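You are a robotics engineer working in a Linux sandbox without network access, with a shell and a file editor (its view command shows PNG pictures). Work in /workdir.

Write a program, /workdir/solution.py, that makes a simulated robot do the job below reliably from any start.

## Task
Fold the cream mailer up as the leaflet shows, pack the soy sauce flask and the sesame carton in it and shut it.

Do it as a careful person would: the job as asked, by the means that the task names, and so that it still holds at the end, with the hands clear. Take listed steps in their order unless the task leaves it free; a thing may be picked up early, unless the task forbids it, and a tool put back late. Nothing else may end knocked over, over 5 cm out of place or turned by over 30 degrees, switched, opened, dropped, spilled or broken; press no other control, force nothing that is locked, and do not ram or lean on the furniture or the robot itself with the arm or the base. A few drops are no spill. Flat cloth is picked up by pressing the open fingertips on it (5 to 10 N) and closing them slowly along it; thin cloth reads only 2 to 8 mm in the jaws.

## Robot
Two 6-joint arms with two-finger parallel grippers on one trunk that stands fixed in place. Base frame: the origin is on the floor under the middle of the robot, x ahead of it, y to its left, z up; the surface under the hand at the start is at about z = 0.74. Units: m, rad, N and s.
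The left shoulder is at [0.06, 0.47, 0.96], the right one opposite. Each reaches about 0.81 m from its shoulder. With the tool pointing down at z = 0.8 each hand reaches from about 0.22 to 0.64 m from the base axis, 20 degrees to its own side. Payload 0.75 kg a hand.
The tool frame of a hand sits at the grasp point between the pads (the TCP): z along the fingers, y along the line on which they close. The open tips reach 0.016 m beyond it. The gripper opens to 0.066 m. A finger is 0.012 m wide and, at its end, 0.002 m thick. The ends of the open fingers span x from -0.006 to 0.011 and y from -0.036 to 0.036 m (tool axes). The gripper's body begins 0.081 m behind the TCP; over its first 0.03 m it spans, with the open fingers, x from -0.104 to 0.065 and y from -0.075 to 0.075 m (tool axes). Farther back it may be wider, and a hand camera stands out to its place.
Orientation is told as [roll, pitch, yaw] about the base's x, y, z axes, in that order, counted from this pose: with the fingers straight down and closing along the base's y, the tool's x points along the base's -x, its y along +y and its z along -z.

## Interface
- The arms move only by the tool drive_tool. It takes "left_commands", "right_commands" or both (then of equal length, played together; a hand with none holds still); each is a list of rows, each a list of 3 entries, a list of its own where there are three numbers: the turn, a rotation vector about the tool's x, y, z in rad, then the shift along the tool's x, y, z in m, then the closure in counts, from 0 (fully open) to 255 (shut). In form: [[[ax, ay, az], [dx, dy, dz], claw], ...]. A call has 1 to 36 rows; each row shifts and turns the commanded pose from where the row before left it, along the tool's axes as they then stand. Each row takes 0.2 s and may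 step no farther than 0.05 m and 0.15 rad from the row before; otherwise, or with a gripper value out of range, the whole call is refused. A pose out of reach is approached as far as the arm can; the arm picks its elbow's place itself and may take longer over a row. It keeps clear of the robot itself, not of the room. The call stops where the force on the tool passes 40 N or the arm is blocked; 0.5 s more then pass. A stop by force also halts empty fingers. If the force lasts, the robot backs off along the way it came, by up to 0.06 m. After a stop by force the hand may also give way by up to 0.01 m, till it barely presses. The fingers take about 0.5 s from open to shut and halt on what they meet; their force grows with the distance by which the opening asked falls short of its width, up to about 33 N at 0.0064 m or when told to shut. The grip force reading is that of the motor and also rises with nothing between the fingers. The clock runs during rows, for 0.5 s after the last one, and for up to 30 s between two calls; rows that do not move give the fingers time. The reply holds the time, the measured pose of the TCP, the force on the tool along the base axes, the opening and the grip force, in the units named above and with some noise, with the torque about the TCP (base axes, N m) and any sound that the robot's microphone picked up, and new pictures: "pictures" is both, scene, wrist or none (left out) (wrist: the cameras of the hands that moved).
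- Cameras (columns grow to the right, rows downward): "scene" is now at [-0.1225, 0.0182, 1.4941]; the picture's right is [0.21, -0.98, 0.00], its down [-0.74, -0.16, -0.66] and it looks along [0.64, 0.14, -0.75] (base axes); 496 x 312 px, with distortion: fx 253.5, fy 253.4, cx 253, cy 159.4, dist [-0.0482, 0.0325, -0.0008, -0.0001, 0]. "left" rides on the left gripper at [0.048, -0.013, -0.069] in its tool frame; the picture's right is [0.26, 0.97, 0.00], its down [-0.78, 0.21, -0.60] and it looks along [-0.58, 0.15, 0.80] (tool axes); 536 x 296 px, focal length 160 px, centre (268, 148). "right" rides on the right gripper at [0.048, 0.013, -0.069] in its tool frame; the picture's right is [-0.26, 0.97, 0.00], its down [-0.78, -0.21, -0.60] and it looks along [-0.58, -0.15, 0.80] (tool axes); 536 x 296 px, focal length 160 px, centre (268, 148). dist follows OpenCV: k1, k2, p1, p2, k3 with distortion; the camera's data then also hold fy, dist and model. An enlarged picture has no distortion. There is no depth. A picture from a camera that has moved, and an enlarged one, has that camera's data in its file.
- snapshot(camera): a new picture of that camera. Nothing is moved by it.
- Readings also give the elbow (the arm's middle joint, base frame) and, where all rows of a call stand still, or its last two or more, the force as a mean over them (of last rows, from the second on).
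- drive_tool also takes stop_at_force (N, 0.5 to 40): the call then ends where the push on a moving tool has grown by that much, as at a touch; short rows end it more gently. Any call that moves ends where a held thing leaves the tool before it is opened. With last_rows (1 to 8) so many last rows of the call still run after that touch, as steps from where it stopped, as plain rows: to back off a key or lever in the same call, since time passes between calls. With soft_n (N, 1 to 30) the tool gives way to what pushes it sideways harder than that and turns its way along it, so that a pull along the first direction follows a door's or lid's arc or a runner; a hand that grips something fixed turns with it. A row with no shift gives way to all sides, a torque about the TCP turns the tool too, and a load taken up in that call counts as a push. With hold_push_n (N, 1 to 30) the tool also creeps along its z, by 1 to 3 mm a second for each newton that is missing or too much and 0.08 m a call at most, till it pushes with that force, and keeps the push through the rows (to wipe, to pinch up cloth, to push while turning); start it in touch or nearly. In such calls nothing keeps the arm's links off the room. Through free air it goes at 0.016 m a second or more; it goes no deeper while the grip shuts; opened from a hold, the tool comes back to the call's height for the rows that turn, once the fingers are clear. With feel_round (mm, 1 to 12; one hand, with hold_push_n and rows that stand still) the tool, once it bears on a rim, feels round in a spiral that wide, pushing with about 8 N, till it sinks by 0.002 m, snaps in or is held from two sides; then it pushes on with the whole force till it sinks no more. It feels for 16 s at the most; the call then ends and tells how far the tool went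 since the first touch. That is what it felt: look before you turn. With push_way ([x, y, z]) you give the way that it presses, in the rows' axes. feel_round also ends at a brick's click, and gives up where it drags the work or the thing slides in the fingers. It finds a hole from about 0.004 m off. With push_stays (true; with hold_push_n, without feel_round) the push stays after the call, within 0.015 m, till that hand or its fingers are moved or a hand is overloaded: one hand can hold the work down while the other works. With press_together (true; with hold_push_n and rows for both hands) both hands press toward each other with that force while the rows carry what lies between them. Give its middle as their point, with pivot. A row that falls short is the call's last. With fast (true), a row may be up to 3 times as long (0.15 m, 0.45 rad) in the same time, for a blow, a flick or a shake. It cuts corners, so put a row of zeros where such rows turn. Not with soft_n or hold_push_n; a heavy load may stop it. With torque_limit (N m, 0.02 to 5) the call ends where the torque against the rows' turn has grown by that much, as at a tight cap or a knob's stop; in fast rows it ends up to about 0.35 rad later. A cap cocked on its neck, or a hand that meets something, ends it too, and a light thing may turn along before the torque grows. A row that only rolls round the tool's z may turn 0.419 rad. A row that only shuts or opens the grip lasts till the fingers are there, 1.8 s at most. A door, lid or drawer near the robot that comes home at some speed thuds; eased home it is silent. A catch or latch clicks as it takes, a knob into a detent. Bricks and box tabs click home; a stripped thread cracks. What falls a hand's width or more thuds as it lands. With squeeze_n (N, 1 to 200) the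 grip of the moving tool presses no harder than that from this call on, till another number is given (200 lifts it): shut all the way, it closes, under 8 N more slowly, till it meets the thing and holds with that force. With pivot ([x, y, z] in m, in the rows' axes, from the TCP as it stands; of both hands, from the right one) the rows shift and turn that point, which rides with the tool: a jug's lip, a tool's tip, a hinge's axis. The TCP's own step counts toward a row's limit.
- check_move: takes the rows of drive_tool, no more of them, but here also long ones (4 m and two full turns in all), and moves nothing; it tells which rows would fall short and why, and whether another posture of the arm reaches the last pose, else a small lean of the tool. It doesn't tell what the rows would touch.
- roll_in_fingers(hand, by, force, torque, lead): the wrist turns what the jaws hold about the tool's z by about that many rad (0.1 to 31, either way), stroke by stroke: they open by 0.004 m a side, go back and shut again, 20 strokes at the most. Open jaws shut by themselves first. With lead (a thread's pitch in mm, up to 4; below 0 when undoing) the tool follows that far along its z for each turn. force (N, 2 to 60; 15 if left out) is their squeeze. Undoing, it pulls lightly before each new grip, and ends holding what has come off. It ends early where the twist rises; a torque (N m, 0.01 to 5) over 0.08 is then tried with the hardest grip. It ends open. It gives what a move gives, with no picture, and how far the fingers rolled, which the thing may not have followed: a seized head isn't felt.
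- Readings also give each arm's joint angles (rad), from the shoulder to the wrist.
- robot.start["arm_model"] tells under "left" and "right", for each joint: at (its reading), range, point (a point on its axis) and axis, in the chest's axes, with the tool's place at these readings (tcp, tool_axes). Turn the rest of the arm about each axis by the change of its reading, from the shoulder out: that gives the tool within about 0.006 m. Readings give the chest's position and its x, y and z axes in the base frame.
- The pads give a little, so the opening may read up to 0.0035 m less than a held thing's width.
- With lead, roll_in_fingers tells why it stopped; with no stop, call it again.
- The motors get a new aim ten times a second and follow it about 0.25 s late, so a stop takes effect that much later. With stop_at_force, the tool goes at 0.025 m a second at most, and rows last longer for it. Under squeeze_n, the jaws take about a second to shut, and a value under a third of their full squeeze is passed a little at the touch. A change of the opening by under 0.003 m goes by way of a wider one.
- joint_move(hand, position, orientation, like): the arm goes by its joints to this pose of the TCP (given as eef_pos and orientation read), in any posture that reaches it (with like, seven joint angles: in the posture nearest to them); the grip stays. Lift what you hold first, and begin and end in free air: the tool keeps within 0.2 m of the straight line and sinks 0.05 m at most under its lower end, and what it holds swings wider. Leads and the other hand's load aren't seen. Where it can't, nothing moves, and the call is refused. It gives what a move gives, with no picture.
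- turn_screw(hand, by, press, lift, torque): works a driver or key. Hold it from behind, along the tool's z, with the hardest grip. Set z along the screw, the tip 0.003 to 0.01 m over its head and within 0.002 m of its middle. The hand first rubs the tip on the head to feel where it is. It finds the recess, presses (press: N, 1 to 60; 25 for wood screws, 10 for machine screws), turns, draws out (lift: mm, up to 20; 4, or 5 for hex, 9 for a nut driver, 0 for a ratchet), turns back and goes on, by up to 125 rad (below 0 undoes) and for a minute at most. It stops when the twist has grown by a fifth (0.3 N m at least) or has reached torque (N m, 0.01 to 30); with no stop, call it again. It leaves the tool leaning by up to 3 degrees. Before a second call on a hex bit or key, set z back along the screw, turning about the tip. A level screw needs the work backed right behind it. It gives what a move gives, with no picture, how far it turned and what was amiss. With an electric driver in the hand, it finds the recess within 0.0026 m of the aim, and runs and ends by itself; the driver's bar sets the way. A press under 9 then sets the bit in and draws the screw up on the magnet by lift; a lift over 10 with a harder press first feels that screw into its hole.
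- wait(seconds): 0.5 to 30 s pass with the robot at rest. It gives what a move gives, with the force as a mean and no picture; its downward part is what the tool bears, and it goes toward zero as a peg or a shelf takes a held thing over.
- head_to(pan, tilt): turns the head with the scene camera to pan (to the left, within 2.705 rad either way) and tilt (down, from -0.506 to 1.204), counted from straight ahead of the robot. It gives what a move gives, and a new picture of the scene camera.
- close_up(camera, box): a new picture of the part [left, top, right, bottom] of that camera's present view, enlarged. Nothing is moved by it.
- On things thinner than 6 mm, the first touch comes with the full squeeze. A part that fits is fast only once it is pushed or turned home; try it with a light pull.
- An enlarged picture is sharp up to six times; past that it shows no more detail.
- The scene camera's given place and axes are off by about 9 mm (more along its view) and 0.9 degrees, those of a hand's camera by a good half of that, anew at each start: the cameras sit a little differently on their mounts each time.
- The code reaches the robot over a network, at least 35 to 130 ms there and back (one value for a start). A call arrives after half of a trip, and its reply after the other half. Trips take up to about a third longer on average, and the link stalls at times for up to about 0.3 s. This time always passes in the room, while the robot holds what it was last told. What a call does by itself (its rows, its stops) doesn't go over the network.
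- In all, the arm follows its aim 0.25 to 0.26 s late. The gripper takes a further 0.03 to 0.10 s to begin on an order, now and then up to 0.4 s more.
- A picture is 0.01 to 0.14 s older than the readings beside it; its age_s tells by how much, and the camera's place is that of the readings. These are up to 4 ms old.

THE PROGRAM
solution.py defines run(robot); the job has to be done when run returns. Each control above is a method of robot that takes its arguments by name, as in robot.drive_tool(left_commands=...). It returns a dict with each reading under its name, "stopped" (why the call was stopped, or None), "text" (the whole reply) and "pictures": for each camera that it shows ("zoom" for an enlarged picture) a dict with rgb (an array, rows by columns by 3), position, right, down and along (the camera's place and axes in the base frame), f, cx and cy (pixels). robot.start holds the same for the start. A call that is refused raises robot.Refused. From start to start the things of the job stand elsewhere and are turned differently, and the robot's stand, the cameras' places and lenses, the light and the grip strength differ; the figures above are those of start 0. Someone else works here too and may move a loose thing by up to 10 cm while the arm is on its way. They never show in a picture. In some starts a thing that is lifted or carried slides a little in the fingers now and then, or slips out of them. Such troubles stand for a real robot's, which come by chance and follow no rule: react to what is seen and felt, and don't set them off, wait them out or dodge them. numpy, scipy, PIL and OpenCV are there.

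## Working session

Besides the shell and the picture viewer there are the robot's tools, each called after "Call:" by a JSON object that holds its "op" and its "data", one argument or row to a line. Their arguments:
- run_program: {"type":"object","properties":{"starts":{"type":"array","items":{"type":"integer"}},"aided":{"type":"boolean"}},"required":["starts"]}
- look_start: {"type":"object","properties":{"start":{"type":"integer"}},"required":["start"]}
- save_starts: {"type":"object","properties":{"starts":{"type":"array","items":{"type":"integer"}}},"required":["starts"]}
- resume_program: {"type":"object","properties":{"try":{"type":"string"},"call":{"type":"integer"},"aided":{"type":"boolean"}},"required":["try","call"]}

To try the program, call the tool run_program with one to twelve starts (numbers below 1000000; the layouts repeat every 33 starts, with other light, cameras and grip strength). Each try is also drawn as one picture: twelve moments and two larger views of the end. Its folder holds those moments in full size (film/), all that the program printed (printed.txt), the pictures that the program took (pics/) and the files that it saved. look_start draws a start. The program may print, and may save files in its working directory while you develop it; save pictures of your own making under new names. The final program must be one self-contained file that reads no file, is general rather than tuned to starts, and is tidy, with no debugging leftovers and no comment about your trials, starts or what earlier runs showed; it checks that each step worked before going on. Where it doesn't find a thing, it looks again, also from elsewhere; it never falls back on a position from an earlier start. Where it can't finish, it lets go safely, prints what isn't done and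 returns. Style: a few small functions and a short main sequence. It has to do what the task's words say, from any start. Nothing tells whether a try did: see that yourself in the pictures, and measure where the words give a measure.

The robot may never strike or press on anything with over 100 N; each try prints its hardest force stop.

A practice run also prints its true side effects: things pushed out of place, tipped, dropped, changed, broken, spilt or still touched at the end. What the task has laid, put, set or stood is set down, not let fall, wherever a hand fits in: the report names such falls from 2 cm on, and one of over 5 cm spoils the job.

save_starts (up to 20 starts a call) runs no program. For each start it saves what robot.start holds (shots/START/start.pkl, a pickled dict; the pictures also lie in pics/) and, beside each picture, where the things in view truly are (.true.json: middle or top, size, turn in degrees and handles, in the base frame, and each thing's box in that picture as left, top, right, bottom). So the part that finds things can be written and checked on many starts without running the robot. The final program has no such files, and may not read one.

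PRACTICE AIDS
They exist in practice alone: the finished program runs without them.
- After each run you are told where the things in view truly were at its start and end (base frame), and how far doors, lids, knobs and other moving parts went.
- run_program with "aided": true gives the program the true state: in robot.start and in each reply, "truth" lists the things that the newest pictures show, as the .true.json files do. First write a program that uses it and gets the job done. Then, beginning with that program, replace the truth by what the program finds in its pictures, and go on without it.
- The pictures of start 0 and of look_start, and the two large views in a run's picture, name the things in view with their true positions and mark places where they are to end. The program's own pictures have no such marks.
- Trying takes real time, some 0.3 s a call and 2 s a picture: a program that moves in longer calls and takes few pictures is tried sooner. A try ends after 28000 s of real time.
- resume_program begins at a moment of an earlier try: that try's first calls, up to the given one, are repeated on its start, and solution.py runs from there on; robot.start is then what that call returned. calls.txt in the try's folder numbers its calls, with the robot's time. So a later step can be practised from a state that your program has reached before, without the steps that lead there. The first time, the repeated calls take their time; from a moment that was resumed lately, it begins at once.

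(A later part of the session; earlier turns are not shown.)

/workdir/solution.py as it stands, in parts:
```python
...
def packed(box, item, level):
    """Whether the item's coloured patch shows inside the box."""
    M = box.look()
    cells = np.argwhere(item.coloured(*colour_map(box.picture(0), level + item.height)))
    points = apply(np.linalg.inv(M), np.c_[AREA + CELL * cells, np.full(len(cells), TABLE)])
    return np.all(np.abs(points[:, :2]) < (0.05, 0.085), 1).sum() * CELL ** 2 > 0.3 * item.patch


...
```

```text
truly, parts that move: cream mailer front wall turns from 90 (shut) to 0 (open) degrees: 0 at the start, 0 to 146.9 on the way, 85.1 at the end; cream mailer left front ear turns from 90 (shut) to 0 (open) degrees: -0 at the start, -23.9 to 150.7 on the way, 89.5 at the end; cream mailer right front ear turns from 90 (shut) to 0 (open) degrees: -0 at the start, -24.7 to 149.1 on the way, 89.5 at the end; cream mailer left outer wall turns from 90 (shut) to 0 (open) degrees: -0 at the start, -0 to 90.3 on the way, 89.6 at the end; cream mailer left wall top turns from 90 (shut) to 0 (open) degrees: 0 at the start, -0.3 to 96.6 on the way, 83.9 at the end; cream mailer left inner wall turns from 90 (shut) to 0 (open) degrees: 0 at the start, 0 to 108 on the way, 95.4 at the end; cream mailer right outer wall turns from 90 (shut) to 0 (open) degrees: -0 at the start, -0.1 to 90.4 on the way, 89.6 at the end; cream mailer back wall turns from 90 (shut) to 0 (open) degrees: -0 at the start, -0 to 147.3 on the way, 91.1 at the end

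start 32: the program ran to its end; ended at 564 s after 284 calls; force stops 1, the hardest at 40 N; side effects: none; picture: runs/087_start32/film.png
truly, at the start (base frame, m): cream mailer middle [0.274, 0.207, 0.741], turned -92.0 degrees; soy sauce flask middle [0.379, -0.327, 0.759], turned 85.0 degrees; cream mailer inside top [0.278, 0.207, 0.743], turned -92.0 degrees; sesame carton middle [0.387, -0.241, 0.758], turned 78.0 degrees; yellow board middle [0.386, -0.285, 0.744], turned 82.0 degrees; cream mailer back wall middle [0.366, 0.204, 0.741], turned to -0.0 degrees (shut 90.0, open 0.0); cream mailer lid middle [0.457, 0.201, 0.741], turned to -0.0 degrees (shut 90.0, open 0.0); cream mailer right back ear middle [0.361, 0.083, 0.741], turned to 0.0 degrees (shut 90.0, open 0.0); cream mailer left back ear middle [0.369, 0.325, 0.741], turned to 0.0 degrees (shut 90.0, open 0.0); cream mailer right lid wing middle [0.453, 0.089, 0.741], turned to 0.0 degrees (shut 90.0, open 0.0); cream mailer left lid wing middle [0.461, 0.312, 0.741], turned to 0.0 degrees (shut 90.0, open 0.0); cream mailer right outer wall middle [0.269, 0.075, 0.741], turned to -0.0 degrees (shut 90.0, open 0.0); cream mailer left outer wall middle [0.278, 0.339, 0.741], turned to -0.0 degrees (shut 90.0, open 0.0); cream mailer tuck flap middle [0.544, 0.197, 0.741], turned to 0.0 degrees (shut 90.0, open 0.0); cream mailer right wall top middle [0.268, 0.038, 0.741], turned to 0.0 degrees (shut 90.0, open 0.0); cream mailer right inner wall middle [0.266, 0.002, 0.741], turned to 0.0 degrees (shut 90.0, open 0.0)
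truly, at the end (base frame, m): cream mailer middle [0.352, 0.126, 0.741], turned -77.0 degrees; soy sauce flask middle [0.353, 0.13, 0.754], turned 12.0 degrees; cream mailer inside top [0.356, 0.127, 0.743], turned -77.0 degrees; sesame carton middle [0.356, 0.128, 0.775], turned 12.0 degrees; cream mailer left wall top middle [0.331, 0.219, 0.809], turned to 85.0 degrees (shut 90.0, open 0.0); yellow board middle [0.386, -0.285, 0.744], turned 82.0 degrees; cream mailer left outer wall middle [0.33, 0.222, 0.775], turned to 89.6 degrees (shut 90.0, open 0.0); cream mailer left inner wall middle [0.332, 0.215, 0.776], turned to 94.3 degrees (shut 90.0, open 0.0); cream mailer left front ear middle [0.296, 0.211, 0.776], turned to 89.5 degrees (shut 90.0, open 0.0); cream mailer left lid wing middle [0.335, 0.207, 0.782], turned to 101.2 degrees (shut 90.0, open 0.0); cream mailer lid middle [0.352, 0.126, 0.806], turned to 91.2 degrees (shut 90.0, open 0.0); cream mailer back wall middle [0.409, 0.139, 0.775], turned to 91.1 degrees (shut 90.0, open 0.0); teal t-shirt middle [0.637, -0.335, 0.781]; cream mailer tuck flap middle [0.297, 0.114, 0.774], turned to 88.3 degrees (shut 90.0, open 0.0); cream mailer front wall middle [0.292, 0.113, 0.775], turned to 85.1 degrees (shut 90.0, open 0.0); washing tub middle [0.645, -0.34, 0.775], turned 0.0 degrees
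truly, parts that move: cream mailer back wall turns from 90 (shut) to 0 (open) degrees: -0 at the start, -0 to 146.6 on the way, 91.1 at the end; cream mailer lid turns from 90 (shut) to 0 (open) degrees: -0 at the start, -2.7 to 91.2 on the way, 91.2 at the end; cream mailer right back ear turns from 90 (shut) to 0 (open) degrees: 0 at the start, -24.8 to 144.4 on the way, 89.5 at the end; cream mailer left back ear turns from 90 (shut) to 0 (open) degrees: 0 at the start, -23.6 to 151.8 on the way, 89.5 at the end; cream mailer right lid wing turns from 90 (shut) to 0 (open) degrees: 0 at the start, 0 to 172 on the way, 103.2 at the end; cream mailer left lid wing turns from 90 (shut) to 0 (open) degrees: 0 at the start, -13.2 to 172 on the way, 101.2 at the end; cream mailer right outer wall turns from 90 (shut) to 0 (open) degrees: -0 at the start, -0.5 to 90.4 on the way, 89.6 at the end; cream mailer left outer wall turns from 90 (shut) to 0 (open) degrees: -0 at the start, -0 to 90.3 on the way, 89.6 at the end
raise_wall: a move was stopped: stopped in row 6 (left hand): the force on the tool passed its limit at 40 N (the readings are from after the stop); the commanded pose is now the measured one

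start 2004: the program ran to its end; ended at 568 s after 288 calls; force stops 0; side effects: none; picture: runs/087_start2004/film.png
truly, at the start (base frame, m): cream mailer middle [0.394, 0.137, 0.741], turned -62.0 degrees; soy sauce flask middle [0.517, -0.246, 0.759], turned -119.0 degrees; cream mailer inside top [0.398, 0.139, 0.743], turned -62.0 degrees; sesame carton middle [0.474, -0.321, 0.758], turned -126.0 degrees; cream mailer front wall middle [0.313, 0.094, 0.741], turned to 0.0 degrees (shut 90.0, open 0.0); cream mailer right front ear middle [0.371, -0.013, 0.741], turned to -0.0 degrees (shut 90.0, open 0.0); cream mailer right outer wall middle [0.456, 0.02, 0.741], turned to -0.0 degrees (shut 90.0, open 0.0); cream mailer left front ear middle [0.257, 0.201, 0.741], turned to -0.0 degrees (shut 90.0, open 0.0); cream mailer left outer wall middle [0.332, 0.254, 0.741], turned to -0.0 degrees (shut 90.0, open 0.0); cream mailer back wall middle [0.476, 0.181, 0.741], turned to -0.0 degrees (shut 90.0, open 0.0); cream mailer right wall top middle [0.474, -0.012, 0.741], turned to 0.0 degrees (shut 90.0, open 0.0); cream mailer right back ear middle [0.532, 0.073, 0.741], turned to 0.0 degrees (shut 90.0, open 0.0); cream mailer left wall top middle [0.315, 0.286, 0.741], turned to 0.0 degrees (shut 90.0, open 0.0); cream mailer right inner wall middle [0.491, -0.044, 0.741], turned to 0.0 degrees (shut 90.0, open 0.0); cream mailer left back ear middle [0.418, 0.287, 0.741], turned to 0.0 degrees (shut 90.0, open 0.0); yellow board middle [0.493, -0.281, 0.744], turned -122.0 degrees
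truly, at the end (base frame, m): cream mailer middle [0.336, 0.12, 0.741], turned -75.0 degrees; soy sauce flask middle [0.34, 0.116, 0.754], turned 14.0 degrees; sesame carton middle [0.342, 0.12, 0.775], turned 16.0 degrees; cream mailer left wall top middle [0.312, 0.212, 0.809], turned to 80.2 degrees (shut 90.0, open 0.0); cream mailer left outer wall middle [0.311, 0.216, 0.775], turned to 89.7 degrees (shut 90.0, open 0.0); cream mailer left inner wall middle [0.313, 0.209, 0.777], turned to 99.1 degrees (shut 90.0, open 0.0); cream mailer left lid wing middle [0.316, 0.2, 0.782], turned to 101.2 degrees (shut 90.0, open 0.0); cream mailer left front ear middle [0.277, 0.203, 0.776], turned to 89.5 degrees (shut 90.0, open 0.0); yellow board middle [0.493, -0.281, 0.744], turned -122.0 degrees; cream mailer lid middle [0.336, 0.121, 0.806], turned to 91.2 degrees (shut 90.0, open 0.0); cream mailer back wall middle [0.392, 0.135, 0.775], turned to 91.1 degrees (shut 90.0, open 0.0); cream mailer tuck flap middle [0.281, 0.106, 0.774], turned to 88.3 degrees (shut 90.0, open 0.0); cream mailer front wall middle [0.276, 0.105, 0.775], turned to 84.5 degrees (shut 90.0, open 0.0)
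truly, parts that move: cream mailer front wall turns from 90 (shut) to 0 (open) degrees: 0 at the start, -0.1 to 143.9 on the way, 84.5 at the end; cream mailer right front ear turns from 90 (shut) to 0 (open) degrees: -0 at the start, -17 to 143.9 on the way, 89.5 at the end; cream mailer right outer wall turns from 90 (shut) to 0 (open) degrees: -0 at the start, -0.1 to 90.5 on the way, 89.6 at the end; cream mailer left front ear turns from 90 (shut) to 0 (open) degrees: -0 at the start, -16 to 162.1 on the way, 89.5 at the end; cream mailer left outer wall turns from 90 (shut) to 0 (open) degrees: -0 at the start, -0 to 90.3 on the way, 89.7 at the end; cream mailer back wall turns from 90 (shut) to 0 (open) degrees: -0 at the start, -0 to 143.5 on the way, 91.1 at the end; cream mailer right wall top turns from 90 (shut) to 0 (open) degrees: 0 at the start, -0.5 to 91.2 on the way, 90.6 at the end; cream mailer right back ear turns from 90 (shut) to 0 (open) degrees: 0 at the start, -16.6 to 143.7 on the way, 89.5 at the end

start 2005: the program ran to its end; ended at 543 s after 275 calls; force stops 0; side effects: none; picture: runs/087_start2005/film.png
truly, at the start (base frame, m): cream mailer middle [0.308, 0.205, 0.741], turned -54.0 degrees; soy sauce flask middle [0.345, -0.216, 0.759], turned 8.0 degrees; cream mailer inside top [0.311, 0.208, 0.743], turned -54.0 degrees; sesame carton middle [0.431, -0.205, 0.758], turned 1.0 degrees; cream mailer back wall middle [0.383, 0.26, 0.741], turned to -0.0 degrees (shut 90.0, open 0.0); cream mailer right back ear middle [0.453, 0.16, 0.741], turned to 0.0 degrees (shut 90.0, open 0.0); cream mailer right outer wall middle [0.385, 0.098, 0.741], turned to -0.0 degrees (shut 90.0, open 0.0);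 cream mailer right wall top middle [0.406, 0.068, 0.741], turned to 0.0 degrees (shut 90.0, open 0.0); cream mailer front wall middle [0.233, 0.152, 0.741], turned to 0.0 degrees (shut 90.0, open 0.0); cream mailer right front ear middle [0.305, 0.054, 0.741], turned to -0.0 degrees (shut 90.0, open 0.0); cream mailer right lid wing middle [0.522, 0.222, 0.741], turned to 0.0 degrees (shut 90.0, open 0.0); cream mailer right inner wall middle [0.428, 0.039, 0.741], turned to 0.0 degrees (shut 90.0, open 0.0); cream mailer lid middle [0.457, 0.313, 0.741], turned to -0.0 degrees (shut 90.0, open 0.0); cream mailer left back ear middle [0.311, 0.357, 0.741], turned to 0.0 degrees (shut 90.0, open 0.0); cream mailer left outer wall middle [0.231, 0.313, 0.741], turned to -0.0 degrees (shut 90.0, open 0.0); cream mailer left lid wing middle [0.392, 0.404, 0.741], turned to 0.0 degrees (shut 90.0, open 0.0)
truly, at the end (base frame, m): cream mailer middle [0.347, 0.123, 0.741], turned -78.0 degrees; soy sauce flask middle [0.35, 0.12, 0.754], turned -167.0 degrees; cream mailer inside top [0.351, 0.124, 0.743], turned -78.0 degrees; sesame carton middle [0.351, 0.122, 0.775], turned 12.0 degrees; cream mailer left wall top middle [0.328, 0.216, 0.809], turned to 85.4 degrees (shut 90.0, open 0.0); cream mailer left outer wall middle [0.327, 0.22, 0.775], turned to 89.6 degrees (shut 90.0, open 0.0); cream mailer left inner wall middle [0.328, 0.213, 0.776], turned to 93.9 degrees (shut 90.0, open 0.0); cream mailer left front ear middle [0.293, 0.209, 0.776], turned to 89.8 degrees (shut 90.0, open 0.0); cream mailer left lid wing middle [0.331, 0.204, 0.782], turned to 101.3 degrees (shut 90.0, open 0.0); yellow board middle [0.388, -0.214, 0.744], turned 5.0 degrees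; cream mailer lid middle [0.348, 0.123, 0.806], turned to 91.2 degrees (shut 90.0, open 0.0); cream mailer back wall middle [0.404, 0.135, 0.775], turned to 91.1 degrees (shut 90.0, open 0.0); cream mailer tuck flap middle [0.292, 0.111, 0.774], turned to 88.3 degrees (shut 90.0, open 0.0); cream mailer front wall middle [0.287, 0.11, 0.775], turned to 84.9 degrees (shut 90.0, open 0.0); teal t-shirt middle [0.637, -0.335, 0.781]
truly, parts that move: cream mailer back wall turns from 90 (shut) to 0 (open) degrees: -0 at the start, -0 to 145.8 on the way, 91.1 at the end; cream mailer right back ear turns from 90 (shut) to 0 (open) degrees: 0 at the start, -22.7 to 139.8 on the way, 89.5 at the end; cream mailer right outer wall turns from 90 (shut) to 0 (open) degrees: -0 at the start, -0.2 to 90.4 on the way, 89.6 at the end; cream mailer right wall top turns from 90 (shut) to 0 (open) degrees: 0 at the start, -0.5 to 97.2 on the way, 93.2 at the end; cream mailer front wall turns from 90 (shut) to 0 (open) degrees: 0 at the start, -0.3 to 146.1 on the way, 84.9 at the end; cream mailer right front ear turns from 90 (shut) to 0 (open) degrees: -0 at the start, -22.6 to 149.7 on the way, 89.5 at the end; cream mailer right lid wing turns from 90 (shut) to 0 (open) degrees: 0 at the start, 0 to 172 on the way, 103.2 at the end; cream mailer right inner wall turns from 90 (shut) to 0 (open) degrees: 0 at the start, -0.3 to 109.4 on the way, 86.1 at the end

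start 2023: the program ran to its end; ended at 539 s after 270 calls; force stops 0; side effects: none; picture: runs/087_start2023/film.png
truly, at the start (base frame, m): cream mailer middle [0.368, 0.177, 0.741], turned -80.0 degrees; soy sauce flask middle [0.444, -0.21, 0.759], turned -160.0 degrees; cream mailer inside top [0.372, 0.178, 0.743], turned -80.0 degrees; sesame carton middle [0.362, -0.239, 0.758], turned -167.0 degrees; cream mailer front wall middle [0.277, 0.161, 0.741], turned to 0.0 degrees (shut 90.0, open 0.0); yellow board middle [0.402, -0.221, 0.744], turned -163.0 degrees; cream mailer right inner wall middle [0.403, -0.025, 0.741], turned to 0.0 degrees (shut 90.0, open 0.0); cream mailer right front ear middle [0.299, 0.042, 0.741], turned to -0.0 degrees (shut 90.0, open 0.0); cream mailer right wall top middle [0.397, 0.011, 0.741], turned to 0.0 degrees (shut 90.0, open 0.0); cream mailer right outer wall middle [0.391, 0.047, 0.741], turned to -0.0 degrees (shut 90.0, open 0.0); cream mailer left front ear middle [0.257, 0.28, 0.741], turned to -0.0 degrees (shut 90.0, open 0.0); cream mailer back wall middle [0.459, 0.193, 0.741], turned to -0.0 degrees (shut 90.0, open 0.0); cream mailer left outer wall middle [0.345, 0.307, 0.741], turned to -0.0 degrees (shut 90.0, open 0.0); cream mailer right back ear middle [0.479, 0.073, 0.741], turned to 0.0 degrees (shut 90.0, open 0.0); cream mailer left wall top middle [0.338, 0.343, 0.741], turned to 0.0 degrees (shut 90.0, open 0.0); cream mailer left back ear middle [0.436, 0.312, 0.741], turned to 0.0 degrees (shut 90.0, open 0.0)
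truly, at the end (base frame, m): cream mailer middle [0.339, 0.111, 0.741], turned -80.0 degrees; soy sauce flask middle [0.341, 0.114, 0.754], turned -168.0 degrees; cream mailer inside top [0.343, 0.112, 0.743], turned -80.0 degrees; sesame carton middle [0.343, 0.112, 0.775], turned 11.0 degrees; cream mailer left wall top middle [0.321, 0.205, 0.809], turned to 84.8 degrees (shut 90.0, open 0.0); cream mailer left outer wall middle [0.321, 0.208, 0.775], turned to 89.6 degrees (shut 90.0, open 0.0); cream mailer left inner wall middle [0.322, 0.201, 0.776], turned to 94.6 degrees (shut 90.0, open 0.0); cream mailer left front ear middle [0.287, 0.199, 0.776], turned to 89.5 degrees (shut 90.0, open 0.0); cream mailer left lid wing middle [0.325, 0.192, 0.782], turned to 101.3 degrees (shut 90.0, open 0.0); yellow board middle [0.402, -0.221, 0.744], turned -163.0 degrees; cream mailer lid middle [0.339, 0.111, 0.806], turned to 91.2 degrees (shut 90.0, open 0.0); cream mailer back wall middle [0.396, 0.122, 0.775], turned to 91.1 degrees (shut 90.0, open 0.0); cream mailer tuck flap middle [0.283, 0.101, 0.774], turned to 88.3 degrees (shut 90.0, open 0.0); cream mailer front wall middle [0.278, 0.1, 0.775], turned to 85.1 degrees (shut 90.0, open 0.0)
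truly, parts that move: cream mailer front wall turns from 90 (shut) to 0 (open) degrees: 0 at the start, 0 to 146.7 on the way, 85.1 at the end; cream mailer right inner wall turns from 90 (shut) to 0 (open) degrees: 0 at the start, -0.4 to 109.5 on the way, 86.2 at the end; cream mailer right front ear turns from 90 (shut) to 0 (open) degrees: -0 at the start, -24.4 to 150 on the way, 89.5 at the end; cream mailer right wall top turns from 90 (shut) to 0 (open) degrees: 0 at the start, -0.5 to 99.1 on the way, 93.2 at the end; cream mailer right outer wall turns from 90 (shut) to 0 (open) degrees: -0 at the start, -0.3 to 90.4 on the way, 89.6 at the end; cream mailer left front ear turns from 90 (shut) to 0 (open) degrees: -0 at the start, -23.1 to 160.2 on the way, 89.5 at the end; cream mailer back wall turns from 90 (shut) to 0 (open) degrees: -0 at the start, -0 to 146.9 on the way, 91.1 at the end; cream mailer left outer wall turns from 90 (shut) to 0 (open) degrees: -0 at the start, -0 to 90.4 on the way, 89.6 at the end
```

```bash
cd /workdir; cp solution.py /workdir/solution_087.py; rm -rf dev_087_backup; cp -r dev dev_087_backup; ls runs/087_start28 runs/087_start28/film; ls runs/087_start28/pics | tail -50 | tr '\n' ' '; for s in 26 27 28 29 30 31 32 2004 2005 2023; do echo "== $s"; cat runs/087_start$s/printed.txt | cut -c1-150; grep -c click runs/087_start$s/calls.txt; done; cat mont.py
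```

```text
runs/087_start28:
calls.txt
film
film.png
pics
printed.txt
solution.py

runs/087_start28/film:
00_0s.png
01_19s.png
02_49s.png
03_77s.png
04_113s.png
05_142s.png
06_197s.png
07_250s.png
08_310s.png
09_378s.png
10_477s.png
11_570s.png
211_zoom.json 211_zoom.png 216_zoom.json 216_zoom.png 217_zoom.json 217_zoom.png 218_zoom.json 218_zoom.png 219_zoom.json 219_zoom.png 220_zoom.json 220_zoom.png 222_scene.json 222_scene.png 223_zoom.json 223_zoom.png 224_zoom.json 224_zoom.png 225_zoom.json 225_zoom.png 228_right.json 228_right.png 229_zoom.json 229_zoom.png 233_zoom.json 233_zoom.png 237_zoom.json 237_zoom.png 241_zoom.json 241_zoom.png 242_zoom.json 242_zoom.png 243_zoom.json 243_zoom.png 245_zoom.json 245_zoom.png 248_zoom.json 248_zoom.png 269_zoom.json 269_zoom.png 275_zoom.json 275_zoom.png 295_zoom.json 295_zoom.png 297_zoom.json 297_zoom.png 300_zoom.json 300_zoom.png 326_zoom.json 326_zoom.png == 26
pack: the soy sauce flask slipped
0
== 27
0
== 28
0
== 29
raise_wall: a move was stopped: stopped in row 5 (left hand): the force on the tool passed its limit at 40 N (the readings are from after the stop); t
0
== 30
0
== 31
0
== 32
raise_wall: a move was stopped: stopped in row 6 (left hand): the force on the tool passed its limit at 40 N (the readings are from after the stop); t
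0
== 2004
0
== 2005
0
== 2023
0
import sys, cv2, numpy as np
def mont(files,out,cols=2,scale=1.0):
    ims=[cv2.imread(f) for f in files]
    ims=[cv2.resize(i,None,fx=scale,fy=scale,interpolation=cv2.INTER_CUBIC if scale>1 else cv2.INTER_AREA) for i in ims]
    for i,f in zip(ims,files): cv2.putText(i,f.split('/')[-1][:-4],(3,12),0,0.4,(0,0,255),1)
    h=max(i.shape[0] for i in ims); w=max(i.shape[1] for i in ims)
    rows=(len(ims)+cols-1)//cols
    M=np.zeros((rows*h,cols*w,3),np.uint8)
    for k,i in enumerate(ims): M[k//cols*h:k//cols*h+i.shape[0],k%cols*w:k%cols*w+i.shape[1]]=i
    cv2.imwrite(out,M)
if __name__=='__main__':
    mont(sys.argv[4:],sys.argv[1],int(sys.argv[2]),float(sys.argv[3]))
```

View /workdir/runs/087_start28/film.png

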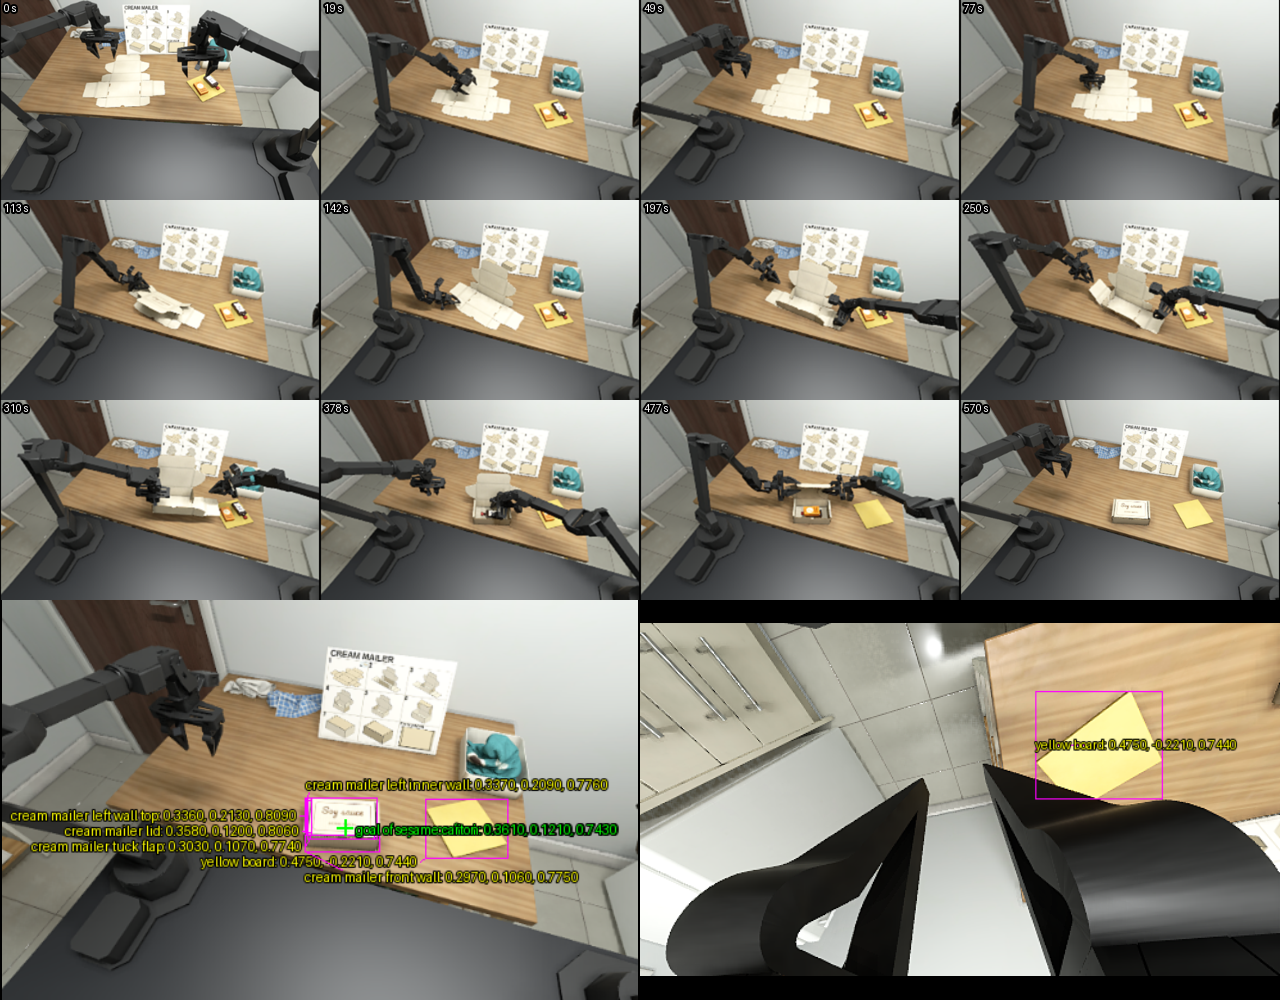

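View /workdir/runs/087_start27/film.png

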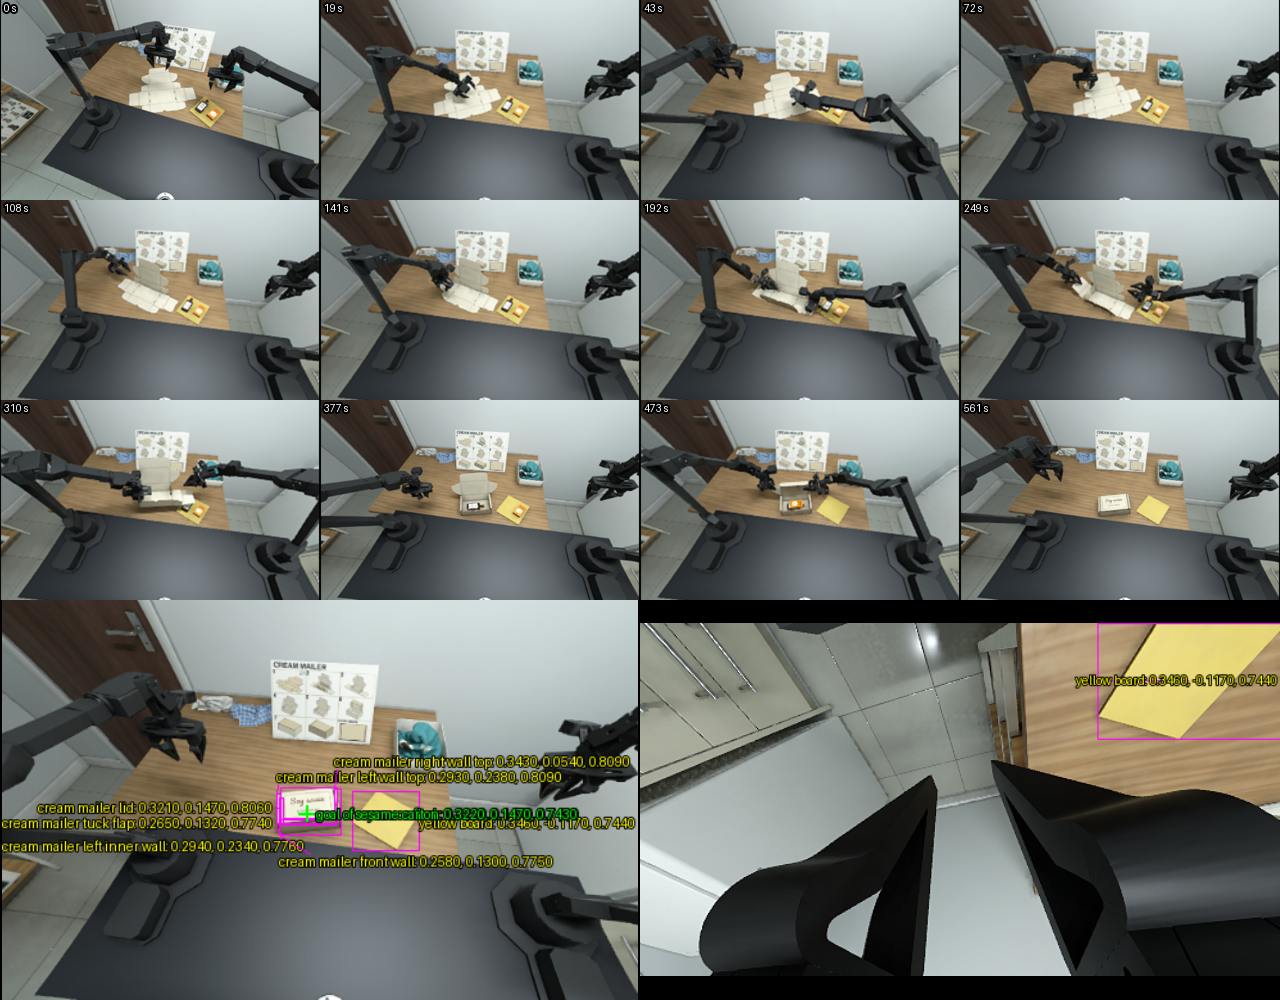

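```bash
cd /workdir; cmp solution.py runs/087_start26/solution.py && echo same; python3 - <<'E'
import glob,cv2,numpy as np
S=[26,27,28,29,30,31,32,2004,2005,2023]
def sheet(files,out):
    ims=[]
    for s,f in zip(S,files):
        i=cv2.imread(f); h,w=i.shape[:2]
        i=i[int(h*.18):int(h*.95),int(w*.2):int(w*.8)]
        i=cv2.resize(i,(360,290),interpolation=cv2.INTER_CUBIC)
        cv2.putText(i,f'{s} {f.split("/")[-1][:3]}',(3,14),0,0.5,(0,0,255),1); ims.append(i)
    ims+= [ims[0]*0]*2
    cv2.imwrite(out,np.vstack([np.hstack(ims[k:k+4]) for k in (0,4,8)]))
end=[];packed=[]
for s in S:
    z=sorted(glob.glob(f'runs/087_start{s}/pics/*_zoom.png')); end.append(z[-1])
    r=sorted(glob.glob(f'runs/087_start{s}/pics/*_right.png'))[-1]
    n=int(r.split('/')[-1][:3])
    packed.append([f for f in z if n+11<=int(f.split('/')[-1][:3])][1])
sheet(end,'/tmp/end.png'); sheet(packed,'/tmp/packed.png')
E
```

```text
same
```

View /tmp/packed.png

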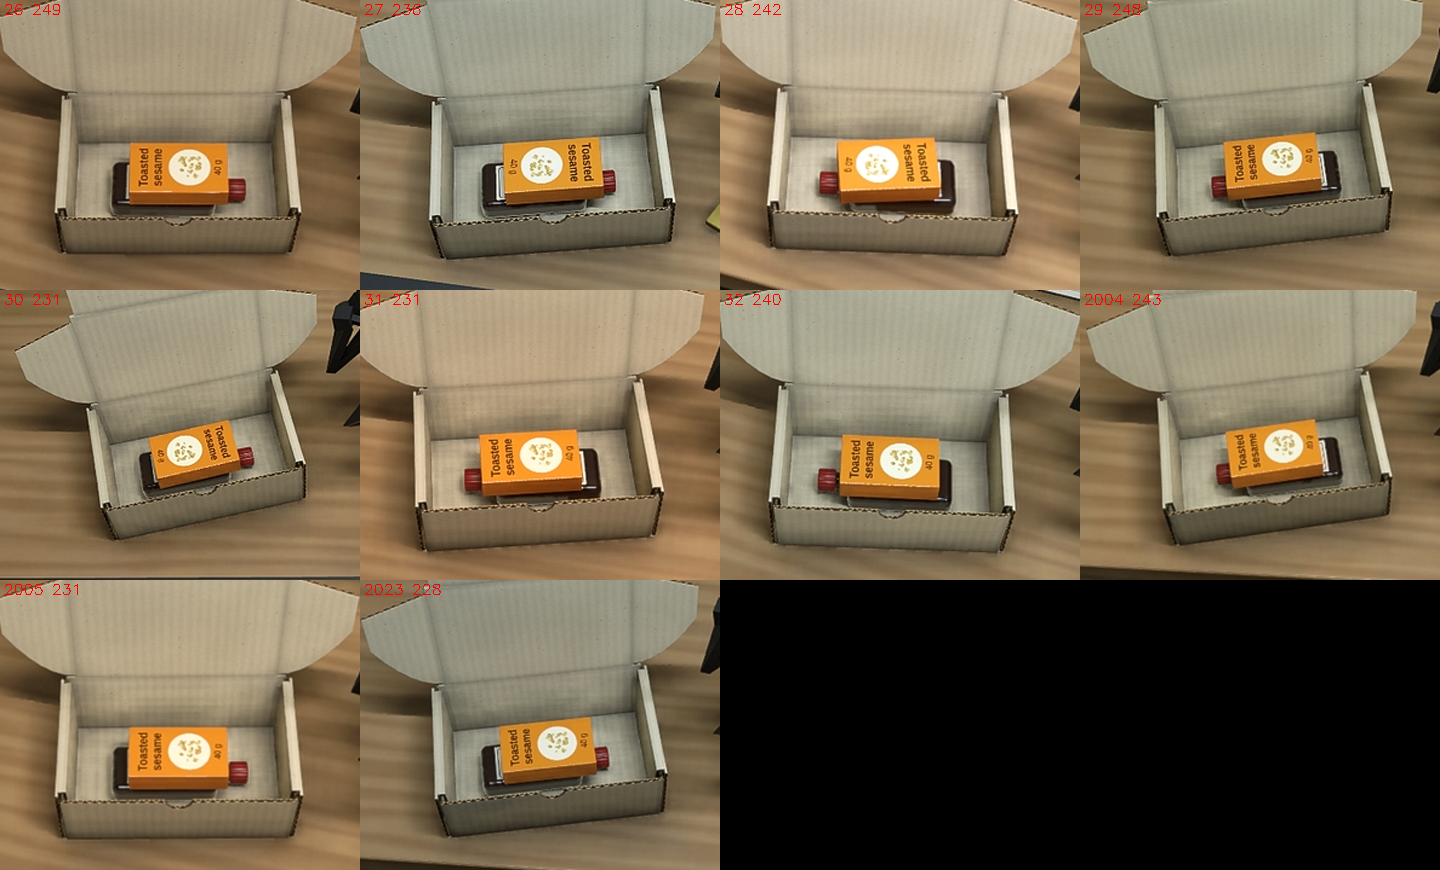

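View /tmp/end.png

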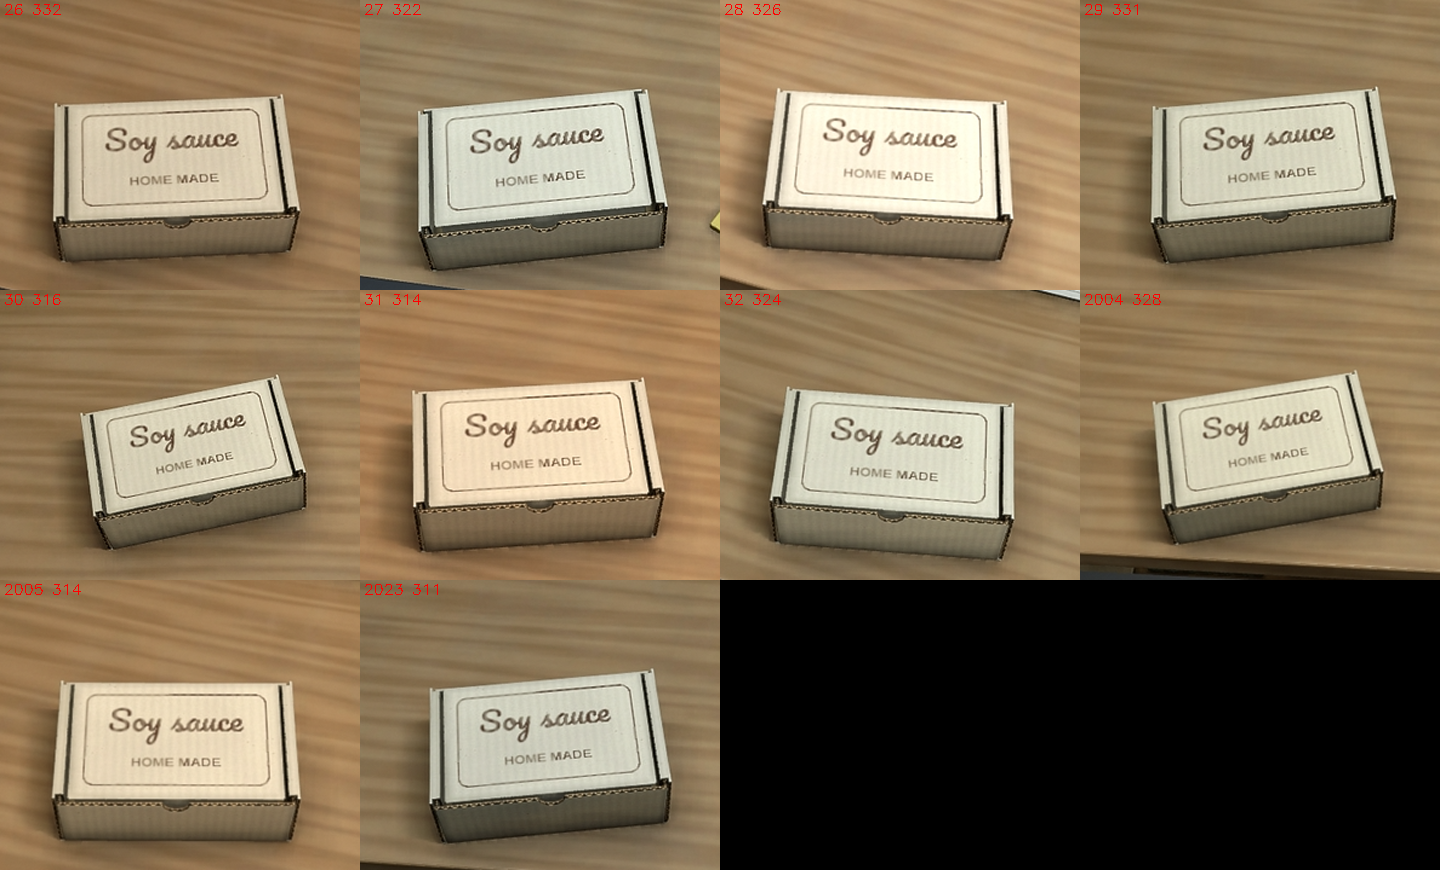

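```bash
cd /workdir; for s in 29 32; do echo == $s; grep -n -i -B3 -A1 'stop' runs/087_start$s/calls.txt | cut -c1-230; done; ls runs/087_start26/pics | grep png | awk -F_ '$1>190 && $1<240' | tr '\n' ' '; echo; for s in 29 32; do ls runs/087_start$s/pics | grep png | awk -F_ '$1>35 && $1<100' | tr '\n' ' '; echo; done; sed -n 165,200p runs/087_start26/calls.txt | cut -c1-140
```

```text
== 29
== 32
191_zoom.png 203_zoom.png 204_zoom.png 205_zoom.png 207_scene.png 208_zoom.png 209_zoom.png 210_zoom.png 213_right.png 214_zoom.png 218_zoom.png 220_zoom.png 225_zoom.png 226_zoom.png 227_zoom.png 228_zoom.png 229_zoom.png 231_scene.png 232_zoom.png 233_zoom.png 234_zoom.png 237_right.png 238_zoom.png 
036_right.png 039_right.png 041_right.png 043_right.png 046_zoom.png 047_scene.png 048_zoom.png 053_zoom.png 056_zoom.png 069_zoom.png 071_zoom.png 079_zoom.png 090_zoom.png 091_zoom.png 094_zoom.png 
036_right.png 039_right.png 041_right.png 043_right.png 046_zoom.png 047_scene.png 048_zoom.png 051_zoom.png 064_zoom.png 066_zoom.png 074_zoom.png 085_zoom.png 086_zoom.png 089_zoom.png 096_zoom.png 
165 356.6 s drive_tool
166 359.0 s drive_tool
167 360.7 s joint_move
168 362.5 s drive_tool
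169 365.1 s drive_tool
170 366.7 s joint_move
171 366.8 s close_up
172 367.2 s close_up
173 367.6 s close_up
174 368.4 s joint_move
175 368.5 s snapshot
176 368.7 s close_up
177 368.8 s close_up
178 370.9 s close_up
179 372.8 s joint_move
180 374.2 s drive_tool
181 374.3 s snapshot
182 374.4 s close_up
183 375.9 s drive_tool
184 377.3 s drive_tool
185 378.7 s drive_tool
186 378.9 s close_up
187 386.1 s drive_tool
188 386.3 s close_up
189 388.3 s drive_tool
190 390.6 s drive_tool
191 393.7 s drive_tool
192 393.8 s close_up
193 394.4 s close_up
194 394.5 s close_up
195 395.0 s close_up
196 395.5 s close_up
197 397.6 s joint_move
198 397.7 s snapshot
199 397.8 s close_up
200 397.9 s close_up
```

```bash
cd /workdir; P=runs/087_start26/pics; ls $P | grep png | awk -F_ '$1>176 && $1<212' | tr '\n' ' '; echo; sed -n 155,171p runs/087_start26/calls.txt; for s in 29 32; do echo == $s; grep -n joint_move runs/087_start$s/calls.txt | awk '$2>60 && $2<220' | tr '\n' ';'; echo; done; python3 mont.py /tmp/a.png 3 0.8 $P/187_zoom.png $P/191_zoom.png $P/210_zoom.png $P/227_zoom.png runs/087_start29/pics/056_zoom.png runs/087_start29/pics/069_zoom.png runs/087_start32/pics/051_zoom.png runs/087_start32/pics/064_zoom.png
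```

```text
179_zoom.png 180_zoom.png 181_zoom.png 182_zoom.png 184_scene.png 185_zoom.png 186_zoom.png 187_zoom.png 190_right.png 191_zoom.png 203_zoom.png 204_zoom.png 205_zoom.png 207_scene.png 208_zoom.png 209_zoom.png 210_zoom.png 
155 343.1 s close_up
156 344.9 s close_up
157 346.8 s joint_move
158 348.3 s drive_tool
159 348.4 s snapshot
160 348.5 s close_up
161 350.0 s drive_tool
162 351.4 s drive_tool
163 353.4 s drive_tool
164 354.7 s drive_tool
165 356.6 s drive_tool
166 359.0 s drive_tool
167 360.7 s joint_move
168 362.5 s drive_tool
169 365.1 s drive_tool
170 366.7 s joint_move
171 366.8 s close_up
== 29
53:53 85.2 s joint_move;56:56 91.3 s joint_move;
== 32
49:49 72.6 s joint_move;52:52 78.5 s joint_move;
```

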